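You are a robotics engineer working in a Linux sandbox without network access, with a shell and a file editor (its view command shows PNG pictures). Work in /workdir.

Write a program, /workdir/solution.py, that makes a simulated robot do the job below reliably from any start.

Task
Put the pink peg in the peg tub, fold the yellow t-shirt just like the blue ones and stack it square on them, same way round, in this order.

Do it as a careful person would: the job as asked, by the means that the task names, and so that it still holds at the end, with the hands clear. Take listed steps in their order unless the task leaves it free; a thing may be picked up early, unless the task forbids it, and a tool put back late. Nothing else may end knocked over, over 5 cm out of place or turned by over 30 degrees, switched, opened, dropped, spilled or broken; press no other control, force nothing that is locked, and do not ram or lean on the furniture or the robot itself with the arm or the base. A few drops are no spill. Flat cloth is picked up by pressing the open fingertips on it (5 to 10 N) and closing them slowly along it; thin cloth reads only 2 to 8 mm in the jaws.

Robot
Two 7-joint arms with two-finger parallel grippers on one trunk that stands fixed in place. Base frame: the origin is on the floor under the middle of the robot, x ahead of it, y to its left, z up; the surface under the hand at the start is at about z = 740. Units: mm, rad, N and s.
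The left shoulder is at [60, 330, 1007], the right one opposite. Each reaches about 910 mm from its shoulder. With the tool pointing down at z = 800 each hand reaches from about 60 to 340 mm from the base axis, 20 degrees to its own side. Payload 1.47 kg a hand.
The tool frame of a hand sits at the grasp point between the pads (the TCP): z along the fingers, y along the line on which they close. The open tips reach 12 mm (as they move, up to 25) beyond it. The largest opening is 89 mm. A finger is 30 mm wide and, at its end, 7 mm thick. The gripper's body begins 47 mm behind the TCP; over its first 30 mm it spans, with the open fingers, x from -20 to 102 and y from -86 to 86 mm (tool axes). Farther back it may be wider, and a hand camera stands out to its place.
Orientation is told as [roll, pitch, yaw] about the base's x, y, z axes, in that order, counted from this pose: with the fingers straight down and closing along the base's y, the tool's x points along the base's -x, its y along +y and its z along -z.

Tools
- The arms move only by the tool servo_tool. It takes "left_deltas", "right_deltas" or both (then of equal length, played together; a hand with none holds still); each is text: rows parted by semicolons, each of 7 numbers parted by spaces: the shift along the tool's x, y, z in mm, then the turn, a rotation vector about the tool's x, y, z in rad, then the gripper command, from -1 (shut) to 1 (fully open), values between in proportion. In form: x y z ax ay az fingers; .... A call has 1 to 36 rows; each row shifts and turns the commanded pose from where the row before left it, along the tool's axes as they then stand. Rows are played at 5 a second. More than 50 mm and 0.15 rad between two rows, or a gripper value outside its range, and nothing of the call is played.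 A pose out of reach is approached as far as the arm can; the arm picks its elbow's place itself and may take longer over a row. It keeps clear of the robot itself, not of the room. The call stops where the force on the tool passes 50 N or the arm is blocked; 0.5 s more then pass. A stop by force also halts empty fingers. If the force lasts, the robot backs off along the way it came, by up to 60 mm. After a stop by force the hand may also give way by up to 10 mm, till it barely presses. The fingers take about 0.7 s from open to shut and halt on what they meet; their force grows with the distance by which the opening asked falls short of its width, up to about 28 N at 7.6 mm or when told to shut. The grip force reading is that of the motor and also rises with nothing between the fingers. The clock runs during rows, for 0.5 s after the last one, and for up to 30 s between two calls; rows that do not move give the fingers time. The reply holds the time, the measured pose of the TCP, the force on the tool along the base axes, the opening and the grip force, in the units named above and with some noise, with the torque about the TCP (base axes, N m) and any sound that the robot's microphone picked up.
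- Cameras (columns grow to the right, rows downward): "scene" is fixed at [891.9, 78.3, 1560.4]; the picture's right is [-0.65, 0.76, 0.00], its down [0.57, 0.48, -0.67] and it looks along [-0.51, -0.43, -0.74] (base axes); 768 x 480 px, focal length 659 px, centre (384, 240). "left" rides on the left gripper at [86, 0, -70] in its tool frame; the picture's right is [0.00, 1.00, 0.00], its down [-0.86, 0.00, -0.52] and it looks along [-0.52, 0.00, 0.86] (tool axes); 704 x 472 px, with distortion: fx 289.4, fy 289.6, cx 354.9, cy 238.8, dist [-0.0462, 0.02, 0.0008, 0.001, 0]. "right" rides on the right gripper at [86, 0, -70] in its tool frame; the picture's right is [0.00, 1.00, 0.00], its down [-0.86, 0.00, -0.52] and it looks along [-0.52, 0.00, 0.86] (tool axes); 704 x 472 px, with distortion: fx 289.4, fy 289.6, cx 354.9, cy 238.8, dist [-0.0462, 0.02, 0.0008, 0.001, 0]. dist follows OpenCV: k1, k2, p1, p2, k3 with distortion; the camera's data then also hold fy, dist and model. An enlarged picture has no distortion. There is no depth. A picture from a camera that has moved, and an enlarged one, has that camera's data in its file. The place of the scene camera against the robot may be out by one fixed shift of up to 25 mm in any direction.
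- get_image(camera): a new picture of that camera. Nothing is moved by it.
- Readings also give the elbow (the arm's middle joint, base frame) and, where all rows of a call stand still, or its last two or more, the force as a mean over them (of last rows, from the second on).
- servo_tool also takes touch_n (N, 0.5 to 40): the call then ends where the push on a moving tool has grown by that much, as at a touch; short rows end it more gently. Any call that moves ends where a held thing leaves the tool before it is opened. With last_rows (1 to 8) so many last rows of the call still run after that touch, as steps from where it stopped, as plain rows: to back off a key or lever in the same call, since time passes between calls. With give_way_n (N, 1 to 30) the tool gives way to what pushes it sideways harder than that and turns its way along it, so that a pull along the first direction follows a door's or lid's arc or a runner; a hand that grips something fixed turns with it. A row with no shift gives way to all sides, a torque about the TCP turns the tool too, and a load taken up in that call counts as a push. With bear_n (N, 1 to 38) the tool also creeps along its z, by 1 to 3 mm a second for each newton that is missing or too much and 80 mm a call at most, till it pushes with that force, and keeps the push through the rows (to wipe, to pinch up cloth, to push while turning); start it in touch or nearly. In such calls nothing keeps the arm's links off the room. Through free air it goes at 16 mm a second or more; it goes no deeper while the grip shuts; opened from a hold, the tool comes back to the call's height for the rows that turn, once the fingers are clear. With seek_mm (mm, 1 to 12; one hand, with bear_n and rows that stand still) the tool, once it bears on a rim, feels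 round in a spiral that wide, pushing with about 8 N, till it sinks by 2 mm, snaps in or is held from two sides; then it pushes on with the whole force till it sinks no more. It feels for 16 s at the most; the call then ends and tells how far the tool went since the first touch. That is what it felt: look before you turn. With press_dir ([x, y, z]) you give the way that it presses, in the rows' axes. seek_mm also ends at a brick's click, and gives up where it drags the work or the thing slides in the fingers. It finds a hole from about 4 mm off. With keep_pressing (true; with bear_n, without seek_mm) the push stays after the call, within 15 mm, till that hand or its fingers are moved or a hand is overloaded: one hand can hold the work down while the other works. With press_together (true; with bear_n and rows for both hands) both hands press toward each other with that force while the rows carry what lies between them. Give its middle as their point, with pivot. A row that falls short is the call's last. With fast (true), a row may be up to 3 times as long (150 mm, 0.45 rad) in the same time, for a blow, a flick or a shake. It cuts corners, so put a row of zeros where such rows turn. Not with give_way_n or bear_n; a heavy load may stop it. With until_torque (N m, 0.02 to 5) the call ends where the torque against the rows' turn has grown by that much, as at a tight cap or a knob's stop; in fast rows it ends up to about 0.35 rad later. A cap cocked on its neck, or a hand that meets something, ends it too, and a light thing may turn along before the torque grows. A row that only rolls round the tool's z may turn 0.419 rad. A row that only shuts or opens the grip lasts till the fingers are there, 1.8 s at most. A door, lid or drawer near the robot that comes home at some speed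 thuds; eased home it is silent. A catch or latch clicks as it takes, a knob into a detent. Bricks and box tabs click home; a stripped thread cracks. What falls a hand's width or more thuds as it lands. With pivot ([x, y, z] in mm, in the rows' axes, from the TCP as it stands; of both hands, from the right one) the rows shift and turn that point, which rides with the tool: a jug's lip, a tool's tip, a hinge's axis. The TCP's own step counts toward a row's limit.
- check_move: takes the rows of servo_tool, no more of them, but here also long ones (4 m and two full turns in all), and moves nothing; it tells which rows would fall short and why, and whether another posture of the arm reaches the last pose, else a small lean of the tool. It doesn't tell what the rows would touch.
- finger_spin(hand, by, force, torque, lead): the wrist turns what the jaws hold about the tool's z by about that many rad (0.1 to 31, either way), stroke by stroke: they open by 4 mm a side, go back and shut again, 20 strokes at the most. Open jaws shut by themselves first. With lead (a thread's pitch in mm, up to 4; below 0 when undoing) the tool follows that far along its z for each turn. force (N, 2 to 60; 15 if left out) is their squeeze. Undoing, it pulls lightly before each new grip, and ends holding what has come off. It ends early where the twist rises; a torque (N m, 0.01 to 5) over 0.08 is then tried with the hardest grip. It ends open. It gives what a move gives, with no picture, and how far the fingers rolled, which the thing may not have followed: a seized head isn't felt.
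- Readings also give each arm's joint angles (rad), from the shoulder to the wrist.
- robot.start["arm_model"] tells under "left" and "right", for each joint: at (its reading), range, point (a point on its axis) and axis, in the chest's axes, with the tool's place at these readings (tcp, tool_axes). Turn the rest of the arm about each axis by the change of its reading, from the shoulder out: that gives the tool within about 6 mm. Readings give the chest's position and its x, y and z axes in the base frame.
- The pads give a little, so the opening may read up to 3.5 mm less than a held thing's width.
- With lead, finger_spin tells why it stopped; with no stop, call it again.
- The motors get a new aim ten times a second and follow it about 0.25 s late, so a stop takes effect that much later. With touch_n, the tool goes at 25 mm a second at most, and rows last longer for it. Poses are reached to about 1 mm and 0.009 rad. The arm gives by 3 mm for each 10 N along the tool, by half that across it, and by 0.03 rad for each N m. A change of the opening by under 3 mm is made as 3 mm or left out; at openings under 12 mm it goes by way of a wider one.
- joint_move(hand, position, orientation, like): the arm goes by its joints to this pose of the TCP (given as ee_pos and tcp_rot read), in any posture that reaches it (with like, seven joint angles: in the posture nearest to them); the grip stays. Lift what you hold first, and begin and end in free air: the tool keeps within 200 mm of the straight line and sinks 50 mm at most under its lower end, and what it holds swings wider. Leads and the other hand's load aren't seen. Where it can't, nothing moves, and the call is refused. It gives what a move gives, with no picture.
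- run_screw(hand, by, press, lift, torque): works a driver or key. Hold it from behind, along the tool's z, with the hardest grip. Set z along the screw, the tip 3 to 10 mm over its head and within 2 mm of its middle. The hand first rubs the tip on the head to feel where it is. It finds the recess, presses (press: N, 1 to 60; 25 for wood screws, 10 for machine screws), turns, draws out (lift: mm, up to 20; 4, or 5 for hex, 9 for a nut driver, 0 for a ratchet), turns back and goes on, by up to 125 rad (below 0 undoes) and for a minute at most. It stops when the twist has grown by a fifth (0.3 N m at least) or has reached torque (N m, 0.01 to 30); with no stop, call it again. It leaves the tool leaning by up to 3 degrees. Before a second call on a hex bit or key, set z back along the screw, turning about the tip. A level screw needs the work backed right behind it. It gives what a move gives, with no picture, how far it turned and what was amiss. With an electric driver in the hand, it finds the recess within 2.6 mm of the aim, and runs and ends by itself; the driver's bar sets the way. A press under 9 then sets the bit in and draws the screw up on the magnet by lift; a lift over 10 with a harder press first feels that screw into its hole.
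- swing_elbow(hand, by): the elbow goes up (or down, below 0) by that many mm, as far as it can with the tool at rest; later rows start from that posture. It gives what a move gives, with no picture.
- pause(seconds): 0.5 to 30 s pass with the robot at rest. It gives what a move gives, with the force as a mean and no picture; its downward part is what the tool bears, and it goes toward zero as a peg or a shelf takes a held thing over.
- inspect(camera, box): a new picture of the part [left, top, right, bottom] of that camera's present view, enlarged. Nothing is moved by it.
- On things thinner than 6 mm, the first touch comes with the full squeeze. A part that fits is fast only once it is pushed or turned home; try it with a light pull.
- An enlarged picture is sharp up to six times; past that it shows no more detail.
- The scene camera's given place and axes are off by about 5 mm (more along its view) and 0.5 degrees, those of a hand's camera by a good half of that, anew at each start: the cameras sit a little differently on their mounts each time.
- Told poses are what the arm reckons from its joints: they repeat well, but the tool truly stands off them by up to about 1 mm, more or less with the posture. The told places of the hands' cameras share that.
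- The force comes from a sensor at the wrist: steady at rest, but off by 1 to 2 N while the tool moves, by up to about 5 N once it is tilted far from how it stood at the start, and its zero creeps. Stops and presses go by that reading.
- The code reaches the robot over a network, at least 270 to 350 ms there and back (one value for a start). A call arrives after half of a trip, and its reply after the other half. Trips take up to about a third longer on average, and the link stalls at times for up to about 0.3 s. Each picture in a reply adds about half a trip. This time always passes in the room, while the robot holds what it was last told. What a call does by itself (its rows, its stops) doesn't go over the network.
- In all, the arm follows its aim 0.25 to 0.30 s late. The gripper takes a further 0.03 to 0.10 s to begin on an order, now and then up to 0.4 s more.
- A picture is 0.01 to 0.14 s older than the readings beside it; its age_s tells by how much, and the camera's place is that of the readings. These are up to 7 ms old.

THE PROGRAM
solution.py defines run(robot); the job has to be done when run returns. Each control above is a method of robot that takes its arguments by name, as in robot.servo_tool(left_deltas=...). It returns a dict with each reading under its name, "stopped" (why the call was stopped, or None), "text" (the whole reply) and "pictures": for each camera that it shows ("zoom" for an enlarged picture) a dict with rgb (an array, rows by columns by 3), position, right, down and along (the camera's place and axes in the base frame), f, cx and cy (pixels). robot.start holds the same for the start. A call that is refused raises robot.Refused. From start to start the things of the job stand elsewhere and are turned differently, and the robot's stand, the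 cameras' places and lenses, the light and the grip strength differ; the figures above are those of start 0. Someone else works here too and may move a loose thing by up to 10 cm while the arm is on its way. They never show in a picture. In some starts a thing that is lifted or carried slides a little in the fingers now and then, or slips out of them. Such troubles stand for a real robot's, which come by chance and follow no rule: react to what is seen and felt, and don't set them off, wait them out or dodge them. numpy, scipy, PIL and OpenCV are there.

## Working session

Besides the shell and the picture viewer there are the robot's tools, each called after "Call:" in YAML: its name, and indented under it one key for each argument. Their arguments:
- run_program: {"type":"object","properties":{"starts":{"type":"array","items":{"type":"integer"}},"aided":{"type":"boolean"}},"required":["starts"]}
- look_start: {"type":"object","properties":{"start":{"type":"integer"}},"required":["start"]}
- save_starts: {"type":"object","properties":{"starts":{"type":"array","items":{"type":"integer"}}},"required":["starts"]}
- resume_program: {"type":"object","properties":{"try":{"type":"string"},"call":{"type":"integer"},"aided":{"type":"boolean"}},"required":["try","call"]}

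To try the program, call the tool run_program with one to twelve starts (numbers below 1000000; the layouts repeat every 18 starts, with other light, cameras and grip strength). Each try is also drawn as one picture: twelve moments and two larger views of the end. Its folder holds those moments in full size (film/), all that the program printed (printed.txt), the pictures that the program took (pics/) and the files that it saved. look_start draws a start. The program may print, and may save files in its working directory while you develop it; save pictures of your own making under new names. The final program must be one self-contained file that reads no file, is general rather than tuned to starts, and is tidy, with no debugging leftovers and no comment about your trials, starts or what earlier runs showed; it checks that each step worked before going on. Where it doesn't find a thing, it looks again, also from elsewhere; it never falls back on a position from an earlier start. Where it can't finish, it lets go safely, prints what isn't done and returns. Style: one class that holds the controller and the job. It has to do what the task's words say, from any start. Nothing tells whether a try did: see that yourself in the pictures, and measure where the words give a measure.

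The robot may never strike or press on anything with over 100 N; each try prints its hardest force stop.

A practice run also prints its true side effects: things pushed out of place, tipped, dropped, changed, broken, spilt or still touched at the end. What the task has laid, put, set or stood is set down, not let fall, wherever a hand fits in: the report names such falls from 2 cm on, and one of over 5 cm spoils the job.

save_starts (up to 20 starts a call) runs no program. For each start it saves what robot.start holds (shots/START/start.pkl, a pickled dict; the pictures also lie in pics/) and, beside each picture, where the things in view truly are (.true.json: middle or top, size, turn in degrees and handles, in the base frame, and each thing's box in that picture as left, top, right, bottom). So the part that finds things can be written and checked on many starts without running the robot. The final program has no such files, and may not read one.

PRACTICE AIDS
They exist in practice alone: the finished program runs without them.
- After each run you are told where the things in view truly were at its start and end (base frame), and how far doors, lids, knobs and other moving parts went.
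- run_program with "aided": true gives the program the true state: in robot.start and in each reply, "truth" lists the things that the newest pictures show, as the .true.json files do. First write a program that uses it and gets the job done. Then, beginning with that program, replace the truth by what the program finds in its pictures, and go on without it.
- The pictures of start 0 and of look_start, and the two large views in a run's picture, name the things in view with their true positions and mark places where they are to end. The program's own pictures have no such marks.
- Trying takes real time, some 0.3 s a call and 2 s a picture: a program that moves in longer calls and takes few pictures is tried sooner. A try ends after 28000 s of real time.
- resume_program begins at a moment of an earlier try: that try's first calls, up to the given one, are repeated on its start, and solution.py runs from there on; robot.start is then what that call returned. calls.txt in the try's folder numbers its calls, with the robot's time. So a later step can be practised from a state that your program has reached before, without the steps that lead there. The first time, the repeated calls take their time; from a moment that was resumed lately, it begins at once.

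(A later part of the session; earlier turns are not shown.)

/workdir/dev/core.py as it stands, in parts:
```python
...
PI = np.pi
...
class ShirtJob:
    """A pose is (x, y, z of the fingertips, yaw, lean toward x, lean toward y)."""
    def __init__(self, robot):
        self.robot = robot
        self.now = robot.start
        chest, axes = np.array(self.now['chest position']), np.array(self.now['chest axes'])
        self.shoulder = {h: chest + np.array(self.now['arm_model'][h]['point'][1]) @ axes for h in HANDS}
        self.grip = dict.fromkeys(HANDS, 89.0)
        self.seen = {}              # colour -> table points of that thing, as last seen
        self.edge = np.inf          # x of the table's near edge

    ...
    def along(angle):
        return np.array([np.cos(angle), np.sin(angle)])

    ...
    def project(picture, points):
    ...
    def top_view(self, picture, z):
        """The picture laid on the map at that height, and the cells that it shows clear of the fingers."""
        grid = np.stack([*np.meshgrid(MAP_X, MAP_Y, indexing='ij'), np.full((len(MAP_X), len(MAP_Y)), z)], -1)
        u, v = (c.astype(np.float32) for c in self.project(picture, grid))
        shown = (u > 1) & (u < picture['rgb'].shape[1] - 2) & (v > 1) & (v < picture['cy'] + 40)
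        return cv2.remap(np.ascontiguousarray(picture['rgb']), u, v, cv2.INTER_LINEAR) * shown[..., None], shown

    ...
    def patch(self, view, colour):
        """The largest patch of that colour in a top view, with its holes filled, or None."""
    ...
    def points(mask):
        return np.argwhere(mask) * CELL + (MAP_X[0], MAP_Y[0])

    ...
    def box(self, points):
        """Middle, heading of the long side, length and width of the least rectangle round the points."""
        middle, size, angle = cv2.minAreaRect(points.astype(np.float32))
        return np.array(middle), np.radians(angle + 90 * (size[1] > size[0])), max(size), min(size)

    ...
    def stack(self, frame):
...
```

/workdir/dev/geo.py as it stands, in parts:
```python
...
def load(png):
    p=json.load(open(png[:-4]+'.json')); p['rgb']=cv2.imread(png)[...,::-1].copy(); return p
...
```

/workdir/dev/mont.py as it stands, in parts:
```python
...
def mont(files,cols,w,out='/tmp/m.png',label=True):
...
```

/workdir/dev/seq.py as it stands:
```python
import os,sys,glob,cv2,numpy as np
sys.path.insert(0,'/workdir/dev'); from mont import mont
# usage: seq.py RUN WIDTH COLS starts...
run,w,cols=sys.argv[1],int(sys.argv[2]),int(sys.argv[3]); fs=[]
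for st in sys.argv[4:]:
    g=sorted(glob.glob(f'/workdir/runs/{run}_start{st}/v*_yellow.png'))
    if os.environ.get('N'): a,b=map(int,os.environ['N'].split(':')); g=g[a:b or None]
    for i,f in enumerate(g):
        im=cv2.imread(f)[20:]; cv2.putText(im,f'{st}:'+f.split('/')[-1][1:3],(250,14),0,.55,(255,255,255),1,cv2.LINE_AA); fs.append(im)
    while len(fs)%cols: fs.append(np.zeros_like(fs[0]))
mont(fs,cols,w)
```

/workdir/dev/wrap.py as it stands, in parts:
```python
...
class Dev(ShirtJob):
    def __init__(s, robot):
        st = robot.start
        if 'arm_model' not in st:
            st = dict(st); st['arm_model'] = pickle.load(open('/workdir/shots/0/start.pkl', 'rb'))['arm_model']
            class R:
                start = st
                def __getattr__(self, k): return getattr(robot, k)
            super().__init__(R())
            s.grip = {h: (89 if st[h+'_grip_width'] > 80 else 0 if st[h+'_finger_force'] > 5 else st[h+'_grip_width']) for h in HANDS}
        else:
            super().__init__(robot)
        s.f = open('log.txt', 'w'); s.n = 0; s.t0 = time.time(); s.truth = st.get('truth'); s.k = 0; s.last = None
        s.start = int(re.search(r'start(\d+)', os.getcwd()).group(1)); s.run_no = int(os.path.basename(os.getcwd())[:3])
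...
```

View /workdir/start0/pics/000_scene.png

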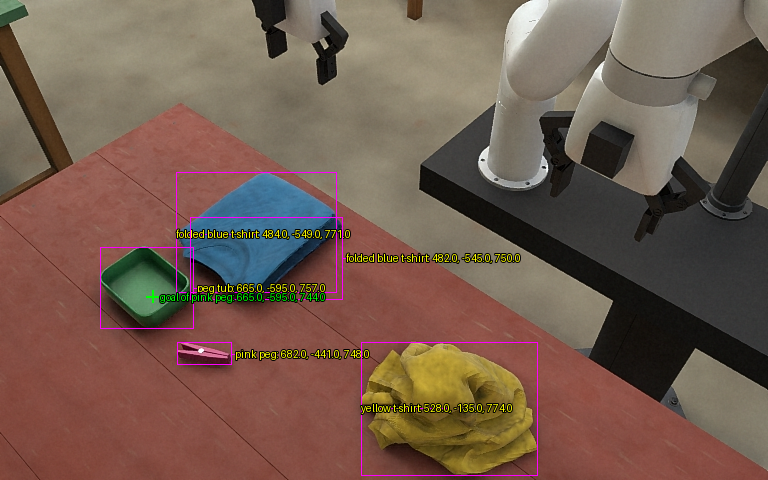

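```bash
cd /workdir; N=0:4 python3 dev/seq.py 013 300 4 0 4 5 7 8 10; cp /tmp/m.png /tmp/m1.png; N=0:4 python3 dev/seq.py 013 300 4 13 16 11 1 15 6; cp /tmp/m.png /tmp/m2.png; ls runs/013_start11 | head -60
```

```text
calls.txt
film
film.png
log.txt
pics
printed.txt
solution.py
v01_blue.png
v02_green.png
v03_pink.png
v04_green.png
v05_pink.png
v06.pkl
v06_yellow.png
v07.pkl
v07_yellow.png
v08.pkl
v08_yellow.png
v09.pkl
v09_yellow.png
v10.pkl
v10_yellow.png
v11.pkl
v11_yellow.png
```

View /tmp/m1.png

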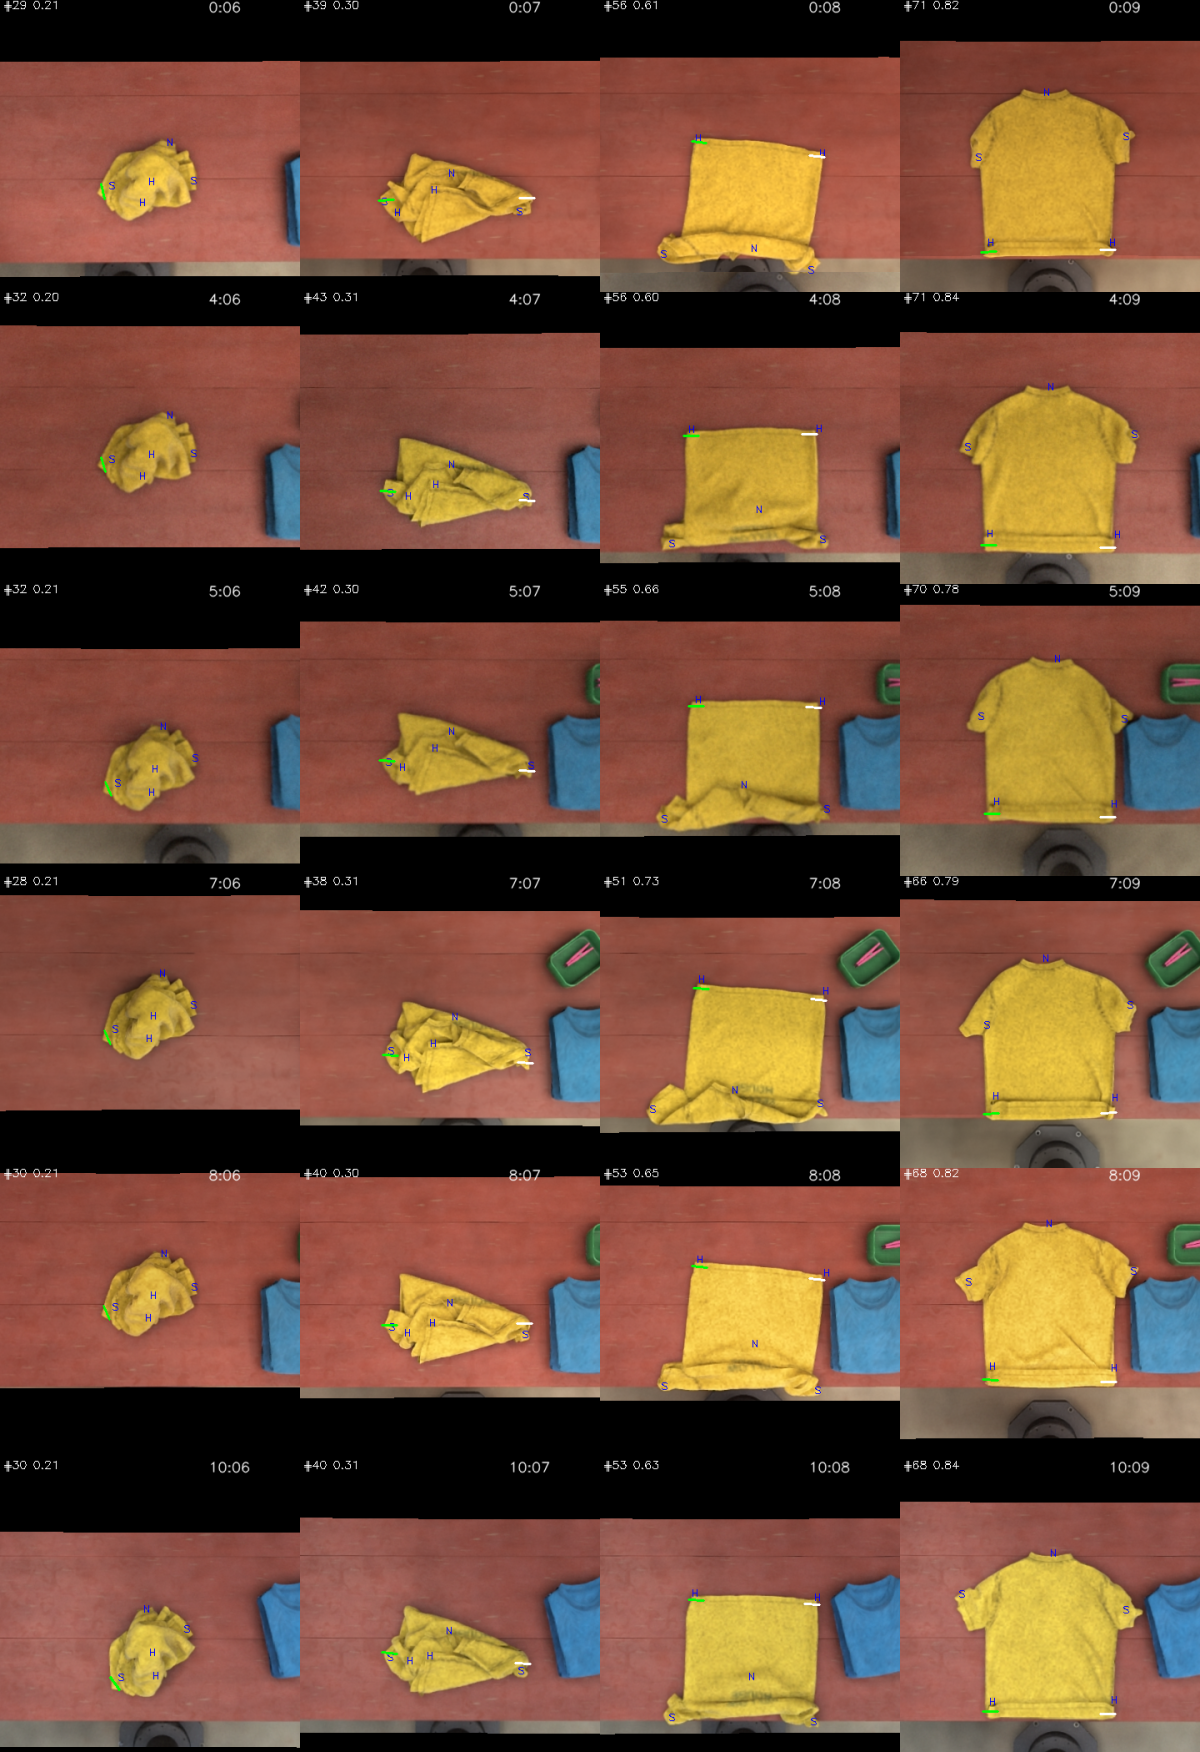

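View /tmp/m2.png

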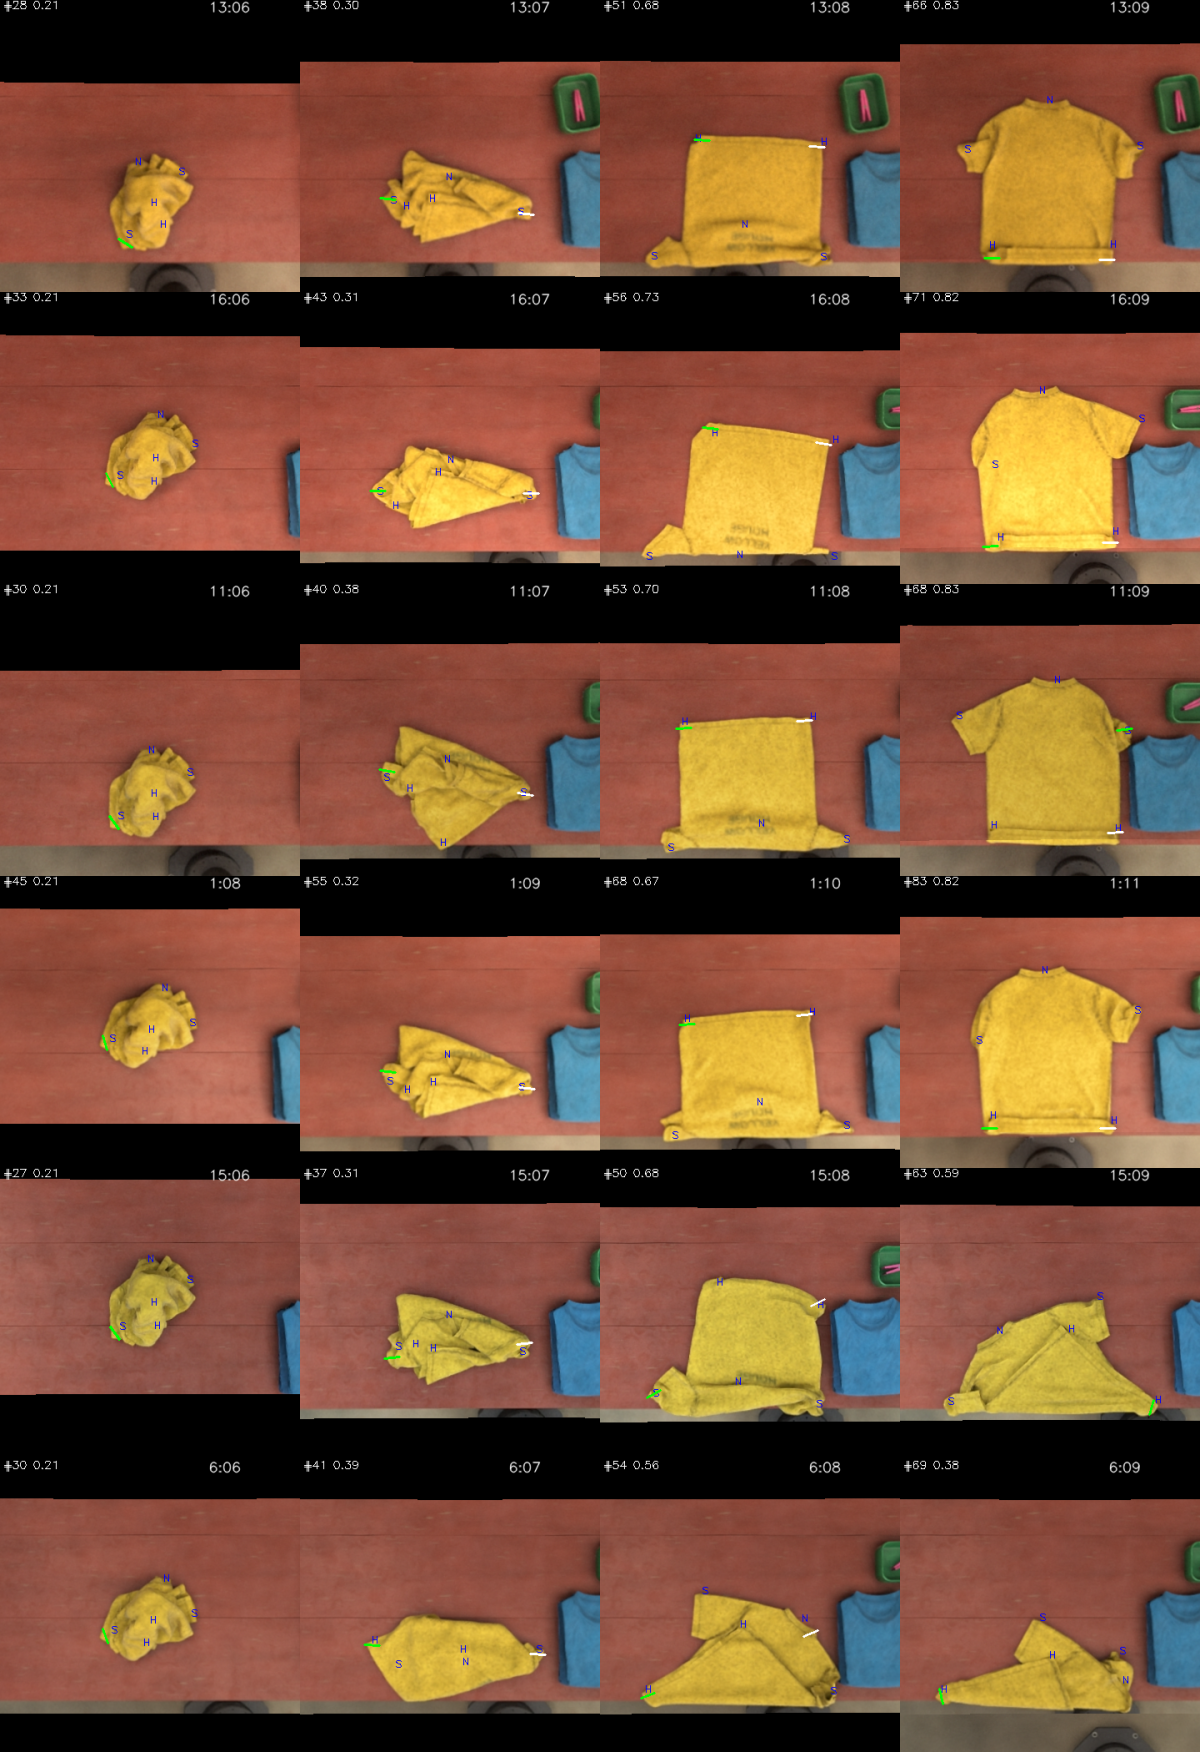

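```bash
cd /workdir; ls runs/013_start6 runs/009_start12 runs/009_start12/pics runs/010_start12 | head -120; python3 - <<'E'
import sys,glob; sys.path.insert(0,'dev'); from mont import mont
g=sorted(glob.glob('runs/013_start6/v*_yellow.png'))[-5:]+sorted(glob.glob('runs/013_start11/v*_yellow.png'))[-3:]
mont(g,4,400)
E
```

```text
runs/009_start12:
a.png
a_z.png
calls.txt
film
film.png
log.txt
pics
printed.txt
solution.py

runs/009_start12/pics:
112_zoom.json
112_zoom.png
121_scene.json
121_scene.png
122_left.json
122_left.png
124_scene.json
124_scene.png
126_scene.json
126_scene.png
129_right.json
129_right.png
130_zoom.json
130_zoom.png
131_scene.json
131_scene.png

runs/010_start12:
a.png
a_z.png
calls.txt
film
film.png
log.txt
pics
printed.txt
solution.py

runs/013_start6:
calls.txt
film
film.png
log.txt
pics
printed.txt
solution.py
v01_blue.png
v02_green.png
v03_pink.png
v04_green.png
v05_pink.png
v06.pkl
v06_yellow.png
v07.pkl
v07_yellow.png
v08.pkl
v08_yellow.png
v09.pkl
v09_yellow.png
v10.pkl
v10_yellow.png
v11.pkl
v11_yellow.png
v12.pkl
v12_yellow.png
v13.pkl
v13_yellow.png
v14.pkl
v14_yellow.png
v15.pkl
v15_yellow.png
v16.pkl
v16_yellow.png
v17.pkl
v17_yellow.png
v18.pkl
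v18_yellow.png
v19.pkl
v19_yellow.png
v20_blue.png
v21.pkl
v21_yellow.png
v22.pkl
v22_yellow.png
```

View /tmp/m.png

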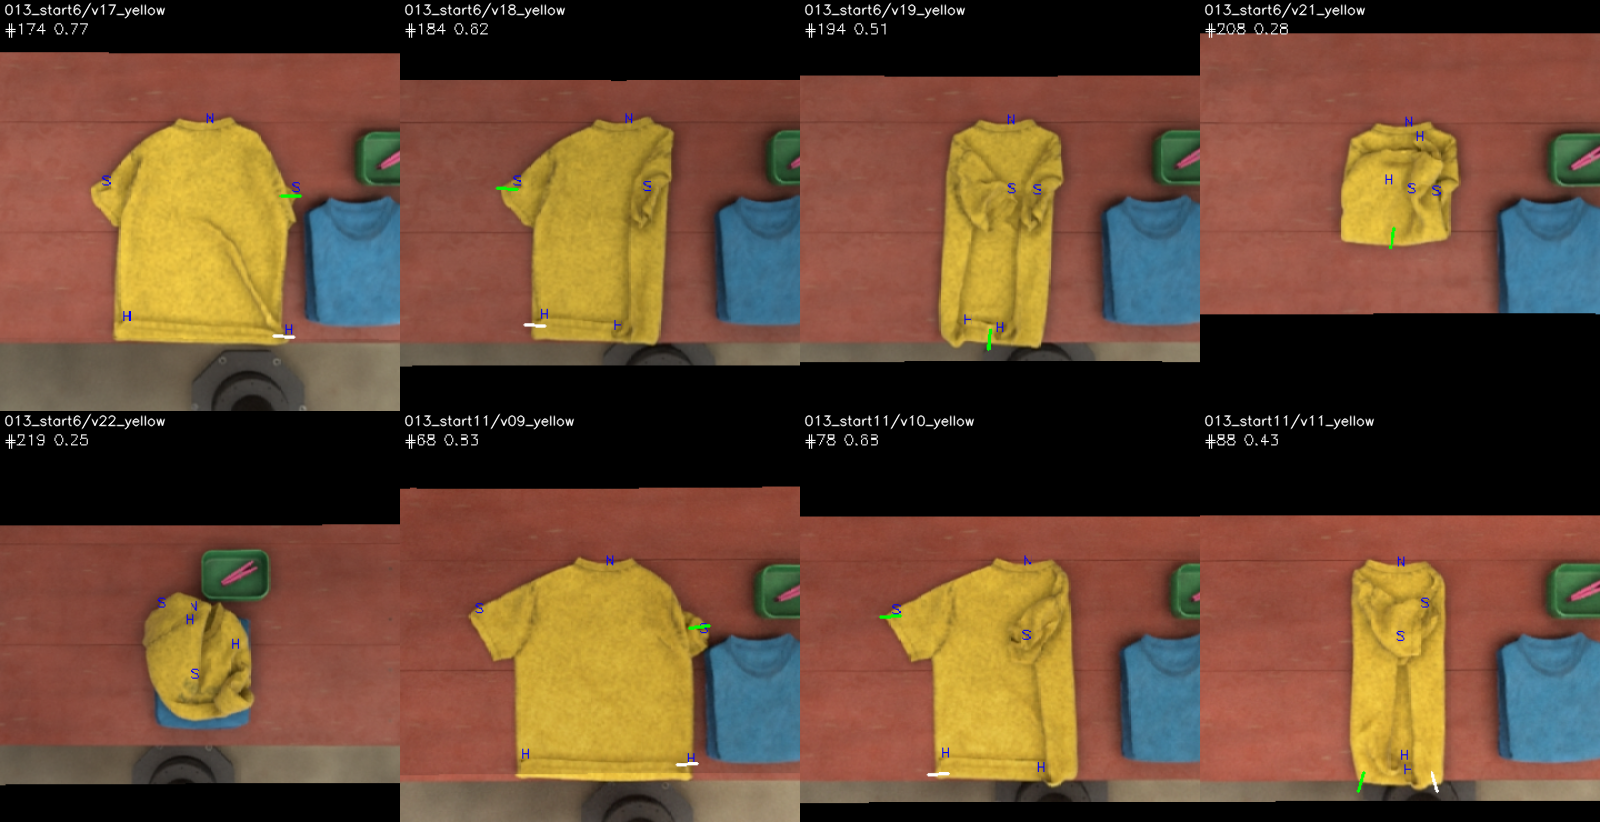

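View /workdir/runs/009_start12/film.png

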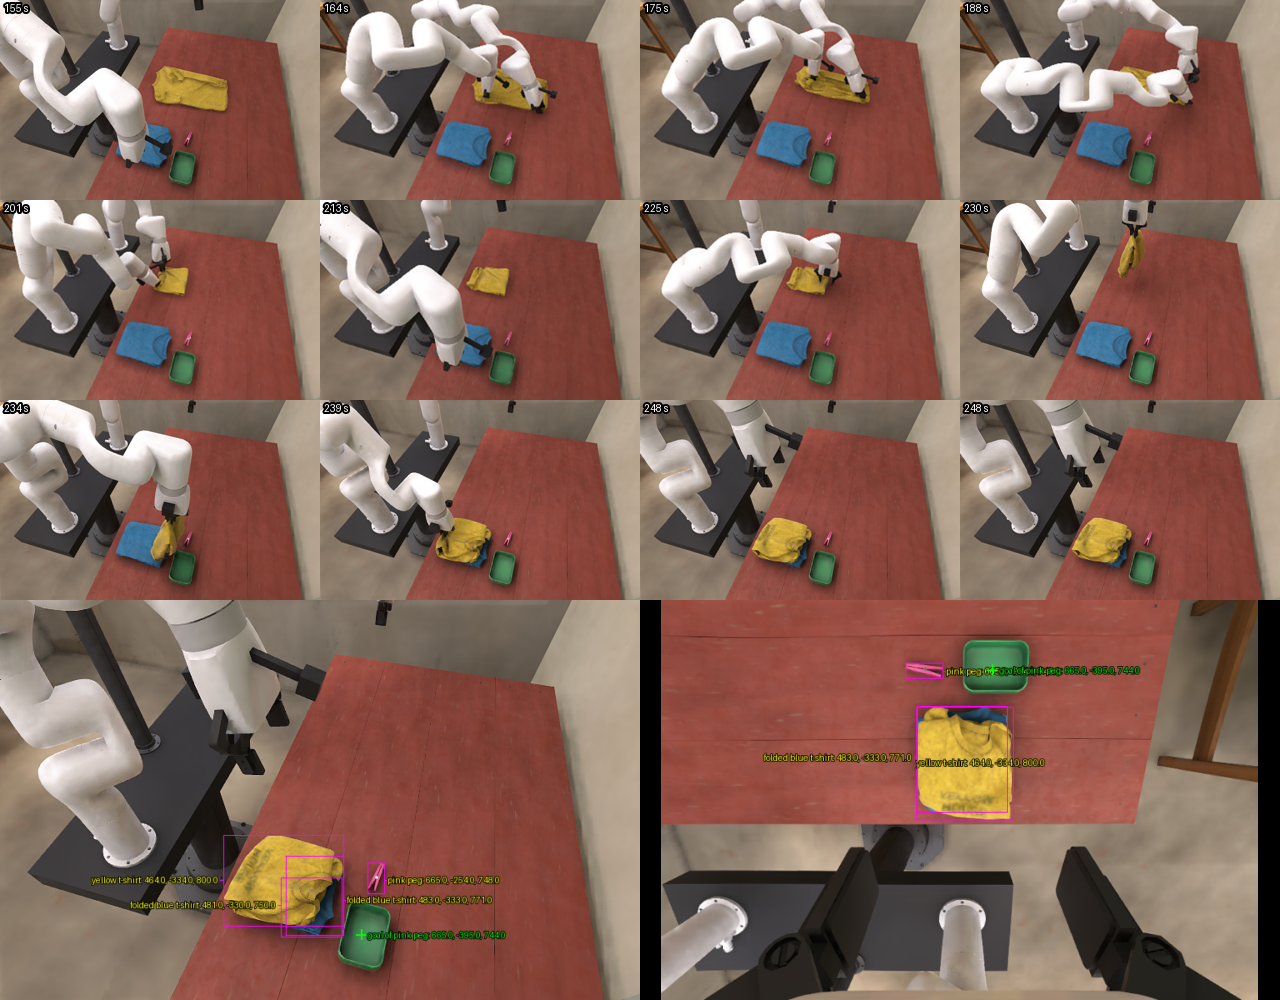

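```bash
cd /workdir; python3 - <<'E'
import pickle,glob,cv2,numpy as np,sys,json
sys.path.insert(0,'dev')
d=pickle.load(open('runs/013_start6/v22.pkl','rb')); print(d['truth'])
print(open(glob.glob('shots/0/pics/*scene.true.json')[0]).read()[:1800])
E
grep -n "PILE\|FOUND\|TROUBLE\|PINCH" runs/013_start1/log.txt | cut -c1-170 | head -70; cat runs/013_start1/printed.txt | tail -8 | cut -c1-400
```

```text
{'name': 'yellow t-shirt', 'centre': [544.0, -77.0, 799.0], 'corners': [[477.0, -173.0, 789.0], [653.0, -115.0, 786.0], [629.0, 25.0, 747.0], [449.0, -40.0, 797.0]], 'top_z': 850.0, 'own_corners': [[616.0, -57.0, 783.0], [571.0, -138.0, 795.0], [517.0, -67.0, 793.0], [646.0, -6.0, 741.0]], 'lies_open': 0.25, 'neck': [639.0, -63.0, 788.0]}
{"time_s": 0.0, "things": [{"name": "pink peg", "centre": [682.0, -441.0, 748.0], "size": [74.0, 18.0, 16.0], "yaw": 118.0, "tilt": 0, "foot_top_z": [740.0, 756.0], "box": [177, 342, 231, 364]}, {"name": "tee peg tub", "top": [665.0, -595.0, 744.0], "size": [119.0, 84.0], "yaw": -90.0}, {"name": "yellow t-shirt", "centre": [528.0, -135.0, 774.0], "corners": [[477.0, -231.0, 749.0], [613.0, -196.0, 742.0], [498.0, -11.0, 745.0], [437.0, -75.0, 753.0]], "top_z": 860.0, "own_corners": [[465.0, -108.0, 742.0], [516.0, -130.0, 741.0], [518.0, -232.0, 741.0], [505.0, -36.0, 745.0]], "lies_open": 0.21, "neck": [610.0, -175.0, 742.0], "box": [361, 342, 537, 475]}, {"name": "folded blue t-shirt", "centre": [484.0, -549.0, 771.0], "size": [189.0, 229.0, 21.0], "yaw": -88.0, "tilt": 0, "foot_top_z": [761.0, 782.0], "box": [176, 172, 336, 292]}, {"name": "folded blue t-shirt", "centre": [482.0, -545.0, 750.0], "size": [189.0, 229.0, 21.0], "yaw": -91.0, "tilt": 0, "foot_top_z": [738.0, 762.0], "box": [190, 217, 342, 299]}, {"name": "peg tub", "centre":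 [665.0, -595.0, 757.0], "size": [125.0, 90.0, 35.0], "yaw": -90.0, "tilt": 0, "foot_top_z": [740.0, 775.0], "box": [100, 247, 193, 328]}]}
4:  FOUND v01_blue.png [ 478. -329.] area 35472 edge 338.0
5:PILE (array([ 374., -328.]), np.float64(0.0)) (214.0, 176.0)
7:  FOUND v02_green.png [ 665. -392.] area 11208 edge 338.0
9:  FOUND v03_pink.png [ 570. -141.] area 1048 edge 338.0
17:  TROUBLE the peg is not in the hand
21:  FOUND v04_green.png [ 664. -391.] area 11392 edge 338.0
23:  FOUND v05_pink.png [ 475. -115.] area 1004 edge 330.0
37:  FOUND v06_green.png [ 665. -391.] area 11232 edge 330.0
39:  FOUND v07_pink.png [ 670. -402.] area 844 edge 330.0
44:  FOUND v08_yellow.png [600.  47.] area 30932 edge 330.0
45:  PINCH {'left': [558.03, 151.64, 743.0, 1.89, 0.0, -0.0]}
56:  FOUND v09_yellow.png [485. -12.] area 48536 edge 334.0
57:  PINCH {'left': [489.82, 135.69, 743.0, 3.02, 0.0, -0.0], 'right': [449.05, -199.07, 743.0, 3.02, 0.0, -0.0]}
71:  FOUND v10_yellow.png [471.  33.] area 104096 edge 336.0
72:  PINCH {'left': [602.27, 181.93, 743.0, 3.22, 0.0, 0.0], 'right': [625.41, -100.85, 743.0, 3.22, 0.0, 0.0]}
87:  FOUND v11_yellow.png [534.   3.] area 126040 edge 334.0
88:  PINCH {'left': [352.35, 144.57, 743.0, 3.14, 0.0, 0.0], 'right': [353.16, -139.97, 743.0, 3.14, 0.0, 0.0]}
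103:  FOUND v12_yellow.png [538.   8.] area 119868 edge 334.0
104:  PINCH {'left': [357.94, 138.14, 743.0, 3.16, 0.0, 0.0], 'right': [361.99, -144.5, 743.0, 3.16, 0.0, 0.0]}
118:  FOUND v13_yellow.png [540.  26.] area 122852 edge 334.0
119:  PINCH {'left': [357.6, 138.16, 743.0, 3.18, 0.0, 0.0], 'right': [369.54, -142.2, 743.0, 3.18, 0.0, 0.0]}
133:  FOUND v14_yellow.png [538.  31.] area 120080 edge 334.0
134:  PINCH {'left': [365.42, 139.9, 743.0, 3.16, 0.0, 0.0], 'right': [370.31, -136.73, 743.0, 3.16, 0.0, 0.0]}
149:  FOUND v15_yellow.png [535.  33.] area 121256 edge 334.0
150:  PINCH {'left': [630.62, 226.17, 743.0, 2.52, 0.0, -0.0], 'right': [366.04, -142.49, 743.0, 2.52, 0.0, -0.0]}
164:  FOUND v16_yellow.png [421.  51.] area 82544 edge 336.0
165:  PINCH {'left': [345.69, -201.11, 743.0, 1.44, -0.0, 0.0]}
177:  FOUND v17_yellow.png [424.  41.] area 57652 edge 334.0
178:  PINCH {'left': [402.67, 255.43, 743.0, 3.23, 0.0, 0.0], 'right': [445.07, -231.33, 743.0, 3.23, 0.0, 0.0]}
184:  TROUBLE the cloth is not in the hand
193:  FOUND v18_yellow.png [424.  56.] area 57608 edge 334.0
194:  PINCH {'left': [416.56, 271.34, 743.0, 3.18, 0.0, 0.0], 'right': [437.48, -213.25, 743.0, 3.18, 0.0, 0.0]}
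200:  TROUBLE the cloth is not in the hand
209:  FOUND v19_yellow.png [424.  73.] area 57300 edge 334.0
210:  PINCH {'left': [375.91, 284.42, 743.0, 3.25, 0.0, 0.0], 'right': [430.05, -193.15, 743.0, 3.25, 0.0, 0.0]}
216:  TROUBLE the cloth is not in the hand
225:  FOUND v20_yellow.png [427.  79.] area 56280 edge 334.0
226:  PINCH {'left': [421.05, -179.34, 743.0, 1.8, 0.0, -0.0]}
237:  FOUND v21_yellow.png [435.  67.] area 53404 edge 334.0
238:  PINCH {'left': [376.55, 270.77, 743.0, 3.28, 0.0, 0.0], 'right': [440.28, -189.11, 743.0, 3.28, 0.0, 0.0]}
244:  TROUBLE the cloth is not in the hand
retrying: the peg is not in the hand
retrying: the cloth is not in the hand
retrying: the cloth is not in the hand
retrying: the cloth is not in the hand
retrying: the cloth is not in the hand
```

```bash
cd /workdir; for s in 0 4 5 7 8 10 13 16 11 1 15 6; do grep PILE runs/013_start$s/log.txt; done; ls runs/013_start0/pics | head -20; python3 - <<'E'
import cv2,glob,json,numpy as np,sys
sys.path.insert(0,'dev'); from mont import mont
fs=[]
for s in (0,10,5):
    g=sorted(glob.glob(f'runs/013_start{s}/pics/*.png'))[0]; print(g)
    im=cv2.imread(g); fs.append(cv2.resize(im[90:290,230:480],None,fx=2,fy=2,interpolation=cv2.INTER_CUBIC))
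mont(fs,3,500)
E
```

```text
PILE (array([ 373.36375827, -553.0483016 ]), np.float64(0.042527536749527695)) (216.9525909423828, 178.5618133544922)
PILE (array([ 371.22216561, -431.44219467]), np.float64(0.021273386963607255)) (217.86558532714844, 179.2360382080078)
PILE (array([ 420., -176.]), np.float64(0.0)) (218.0, 176.0)
PILE (array([ 433.81324516, -289.01169907]), np.float64(0.0624188117670057)) (213.83277893066406, 175.90676879882812)
PILE (array([ 474.89703918, -279.26313977]), np.float64(0.021735707567655638)) (214.25372314453125, 175.48025512695312)
PILE (array([ 449.21168423, -319.07551115]), np.float64(0.216084995975935)) (217.83778381347656, 178.4344940185547)
PILE (array([ 374.99304962, -351.83360868]), np.float64(0.041642576641673035)) (215.31317138671875, 176.76329040527344)
PILE (array([375.78600696, -34.57586331]), np.float64(0.0624188117670057)) (215.70413208007812, 175.2830047607422)
PILE (array([ 372.59721803, -133.70918552]), np.float64(0.030293761166463096)) (218.0817108154297, 177.79718017578125)
PILE (array([ 374., -328.]), np.float64(0.0)) (214.0, 176.0)
PILE (array([420.91711659,  18.57459262]), np.float64(0.05258305878155678)) (218.85498046875, 177.85910034179688)
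PILE (array([421.90679839, -87.61900465]), np.float64(0.021273384883012447)) (219.2269744873047, 179.53384399414062)
000_left.json
000_left.png
000_right.json
000_right.png
000_scene.json
000_scene.png
005_right.json
005_right.png
007_right.json
007_right.png
010_right.json
010_right.png
013_right.json
013_right.png
021_right.json
021_right.png
024_right.json
024_right.png
032_right.json
032_right.png
runs/013_start0/pics/000_left.png
runs/013_start10/pics/000_left.png
runs/013_start5/pics/000_left.png
```

View /tmp/m.png

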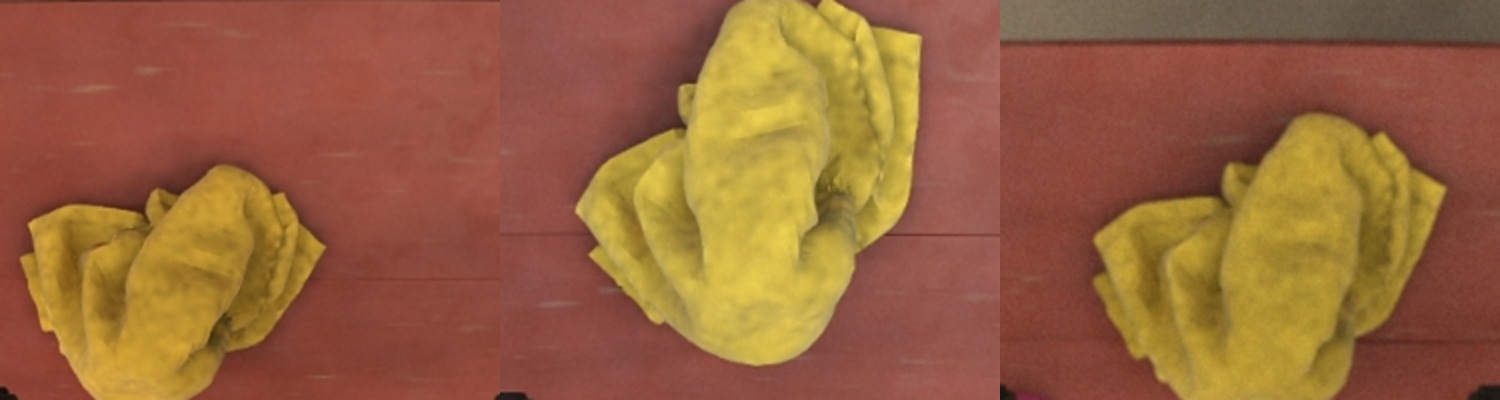

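```bash
cd /workdir; cat > dev/offline.py <<'E'
import cv2,json,numpy as np,sys,pickle,glob
sys.path.insert(0,'/workdir/dev'); import core; from core import *
class R: start=pickle.load(open('/workdir/shots/0/start.pkl','rb'))
J=ShirtJob(R())
def pic(f):
    d=json.load(open(f.replace('.png','.json'))); d['rgb']=cv2.imread(f)[...,::-1].copy()
    d.setdefault('dist',[0]*5); d.setdefault('fy',d['f']); return d
def load(f):
    d=pickle.load(open(f,'rb')); d['view']=cv2.imdecode(d['view'],1); return d
E
python3 - <<'E'
import sys; sys.path.insert(0,'dev'); from offline import *; from mont import mont
fs=[]
for s in (0,10,5):
    g=[f for f in sorted(glob.glob(f'runs/013_start{s}/pics/*.png')) if '/000' not in f][0]
    p=pic(g); T=[t for t in json.load(open(glob.glob(f'shots/{s}/pics/*scene.true.json')[0]))['things'] if 'blue' in t['name']]
    for z in (780,770,760):
        v,sh=J.top_view(p,z); m=J.patch(v,'blue'); print(s,z,[np.round(x,2) for x in J.box(J.points(m))])
    print([(t['centre'],t['yaw'],t['size']) for t in T], p['position'])
    im=cv2.resize(p['rgb'][...,::-1],None,fx=3,fy=3,interpolation=cv2.INTER_CUBIC)
    for t in T:
        a=np.radians(t['yaw']); P=np.array([[*(np.array(t['centre'][:2])+i*94.5*J.along(a)+j*114.5*J.along(a+PI/2)),t['centre'][2]] for i,j in((1,1),(1,-1),(-1,-1),(-1,1))])
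        u,v=J.project(p,P); cv2.polylines(im,[(np.stack([u,v],1)*3+1).astype(int)],True,(0,255,255),1)
    c=(int(u.mean()*3),int(v.mean()*3)); fs.append(im[max(0,c[1]-250):c[1]+250,c[0]-250:c[0]+250])
mont(fs,3,500)
E
```

```text
0 780 [array([ 481.74, -548.44]), np.float64(0.04), np.float64(216.95), np.float64(178.56)]
0 770 [array([ 481.54, -549.02]), np.float64(0.04), np.float64(221.31), np.float64(181.01)]
0 760 [array([ 481.29, -549.03]), np.float64(0.04), np.float64(225.73), np.float64(184.62)]
[([484.0, -549.0, 771.0], -88.0, [189.0, 229.0, 21.0]), ([482.0, -545.0, 750.0], -91.0, [189.0, 229.0, 21.0])] [497.0, -540.6, 1320.0]
10 780 [array([ 555.6 , -295.72]), np.float64(0.22), np.float64(217.84), np.float64(178.43)]
10 770 [array([ 555.59, -295.65]), np.float64(0.22), np.float64(221.49), np.float64(181.79)]
10 760 [array([ 555.52, -295.33]), np.float64(0.22), np.float64(225.39), np.float64(185.04)]
[([561.0, -300.0, 771.0], -78.0, [189.0, 229.0, 21.0]), ([560.0, -291.0, 750.0], -81.0, [189.0, 229.0, 21.0])] [551.2, -303.5, 1321.5]
5 780 [array([ 529., -176.]), np.float64(3.14), np.float64(218.0), np.float64(176.0)]
5 770 [array([ 529., -176.]), np.float64(3.14), np.float64(222.0), np.float64(180.0)]
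5 760 [array([ 527.88, -177.35]), np.float64(0.03), np.float64(225.92), np.float64(183.78)]
[([533.0, -183.0, 771.0], -89.0, [189.0, 229.0, 21.0]), ([531.0, -180.0, 750.0], -91.0, [189.0, 229.0, 21.0])] [519.2, -184.9, 1319.9]
```

View /tmp/m.png

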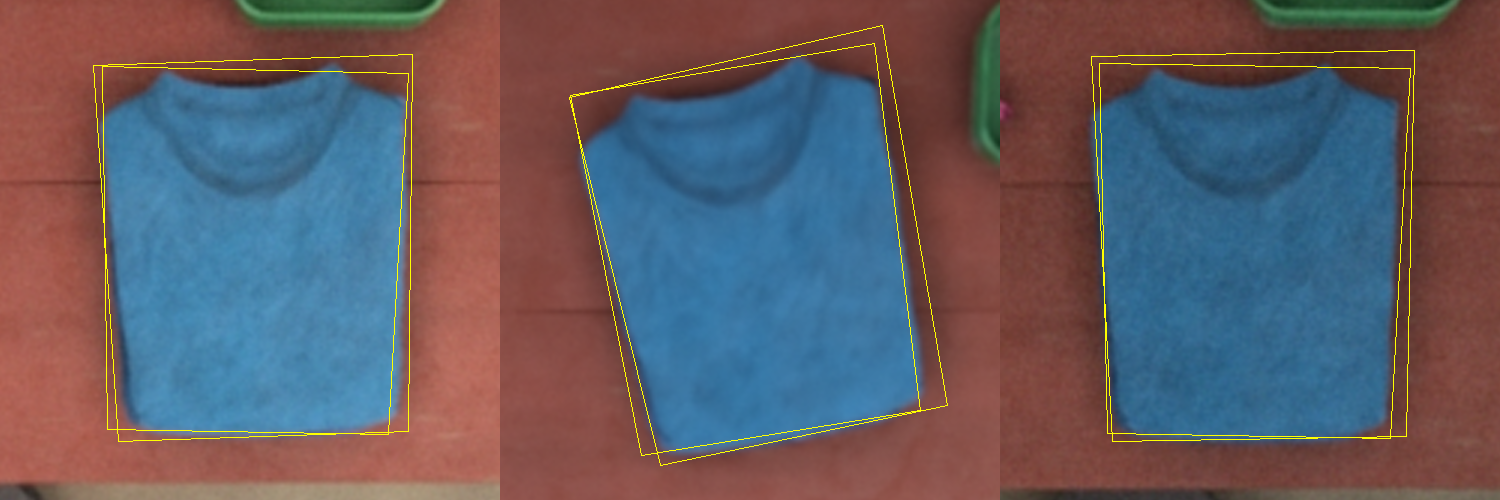

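```bash
cd /workdir; python3 - <<'E'
import sys; sys.path.insert(0,'dev'); from offline import *; from mont import mont
fs=[]
for s,v in ((0,9),(4,9),(5,9),(7,9),(8,9),(10,9),(13,9),(16,9),(1,11)):
    d=load(f'runs/013_start{s}/v{v:02d}.pkl'); t=d['truth']; n=d['n']
    g=glob.glob(f'runs/013_start{s}/pics/{n:03d}_*.png'); p=pic(g[0])
    P=np.array(t['own_corners'][2:]+[t['neck']]); u,w=J.project(p,P)
    im=cv2.resize(p['rgb'][...,::-1],None,fx=2,fy=2,interpolation=cv2.INTER_CUBIC)
    for a,b,z in zip(u,w,P[:,2]): cv2.circle(im,(int(a*2),int(b*2)),3,(255,0,0),1); cv2.putText(im,'%d'%(z-740),(int(a*2)+4,int(b*2)),0,.4,(255,255,255),1)
    c=(int(u[2]*2),int(w[2]*2)); fs.append(im[max(0,c[1]-30):c[1]+220,c[0]-260:c[0]+260])
mont(fs,3,520)
E
ls runs/013_start0/film; sed -n 56,72p runs/013_start0/calls.txt | cut -c1-120
```

```text
00_0s.png
01_24s.png
02_49s.png
03_76s.png
04_101s.png
05_130s.png
06_174s.png
07_226s.png
08_280s.png
09_350s.png
10_435s.png
11_522s.png
56 119.5 s get_image
57 123.0 s joint_move
58 127.3 s servo_tool
59 129.8 s servo_tool
60 131.6 s servo_tool
61 132.9 s servo_tool
62 137.0 s servo_tool
63 138.8 s servo_tool
64 145.0 s servo_tool
65 147.0 s servo_tool
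66 149.7 s joint_move
67 152.3 s joint_move
68 154.0 s servo_tool
69 154.3 s get_image
70 156.8 s joint_move
71 157.2 s get_image
72 159.9 s joint_moveTraceback (most recent call last):
  File "<stdin>", line 5, in <module>
IndexError: list index out of range
```

View /tmp/m.png

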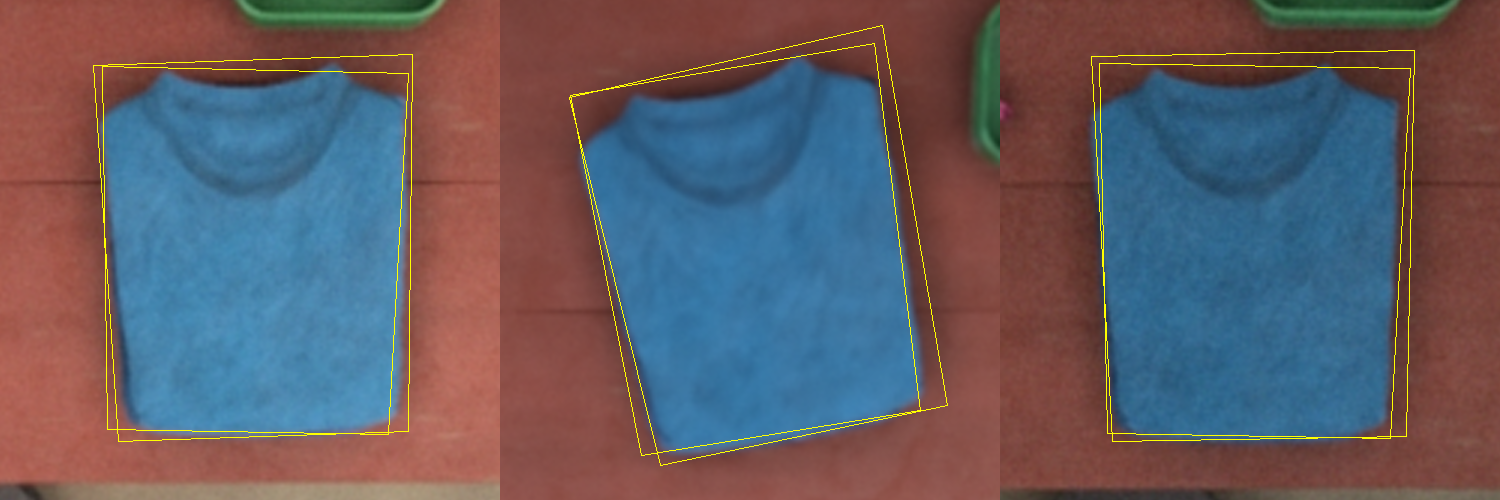

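```bash
cd /workdir; ls runs/013_start0/pics | grep png | tr '\n' ' '; python3 - <<'E'
import sys; sys.path.insert(0,'dev'); from offline import *; from mont import mont
fs=[]
for s,v in ((0,9),(4,9),(5,9),(7,9),(8,9),(10,9),(13,9),(16,9),(1,11)):
    d=load(f'runs/013_start{s}/v{v:02d}.pkl'); t=d['truth']; n=d['n']
    G=sorted(glob.glob(f'runs/013_start{s}/pics/*.png'))
    best=None
    for g in G:
        if 'scene' in g or '/000' in g: continue
        p=pic(g); vv,sh=J.top_view(p,744); e=np.abs(vv.astype(int)-d['view'])[sh].mean()
        if best is None or e<best[0]: best=(e,g,p)
    p=best[2]
    P=np.array(t['own_corners'][2:]+[t['neck']]); u,w=J.project(p,P)
    im=cv2.resize(p['rgb'][...,::-1],None,fx=2,fy=2,interpolation=cv2.INTER_CUBIC)
    for a,b,z in zip(u,w,P[:,2]): cv2.circle(im,(int(a*2),int(b*2)),3,(255,0,0),1); cv2.putText(im,'%d'%(z-740),(int(a*2)+4,int(b*2)),0,.4,(255,255,255),1)
    c=(int(u[2]*2),int(w[2]*2)); fs.append(im[max(0,c[1]-30):c[1]+220,c[0]-260:c[0]+260])
mont(fs,3,520)
E
```

```text
000_left.png 000_right.png 000_scene.png 005_right.png 007_right.png 010_right.png 013_right.png 021_right.png 024_right.png 032_right.png 034_right.png 037_right.png 051_left.png 069_left.png 074_right.png 092_left.png 094_left.png 110_left.png 125_left.png 141_left.png 156_left.png 171_left.png 186_left.png 188_left.png 203_left.png 217_left.png 232_left.png 246_left.png 
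```

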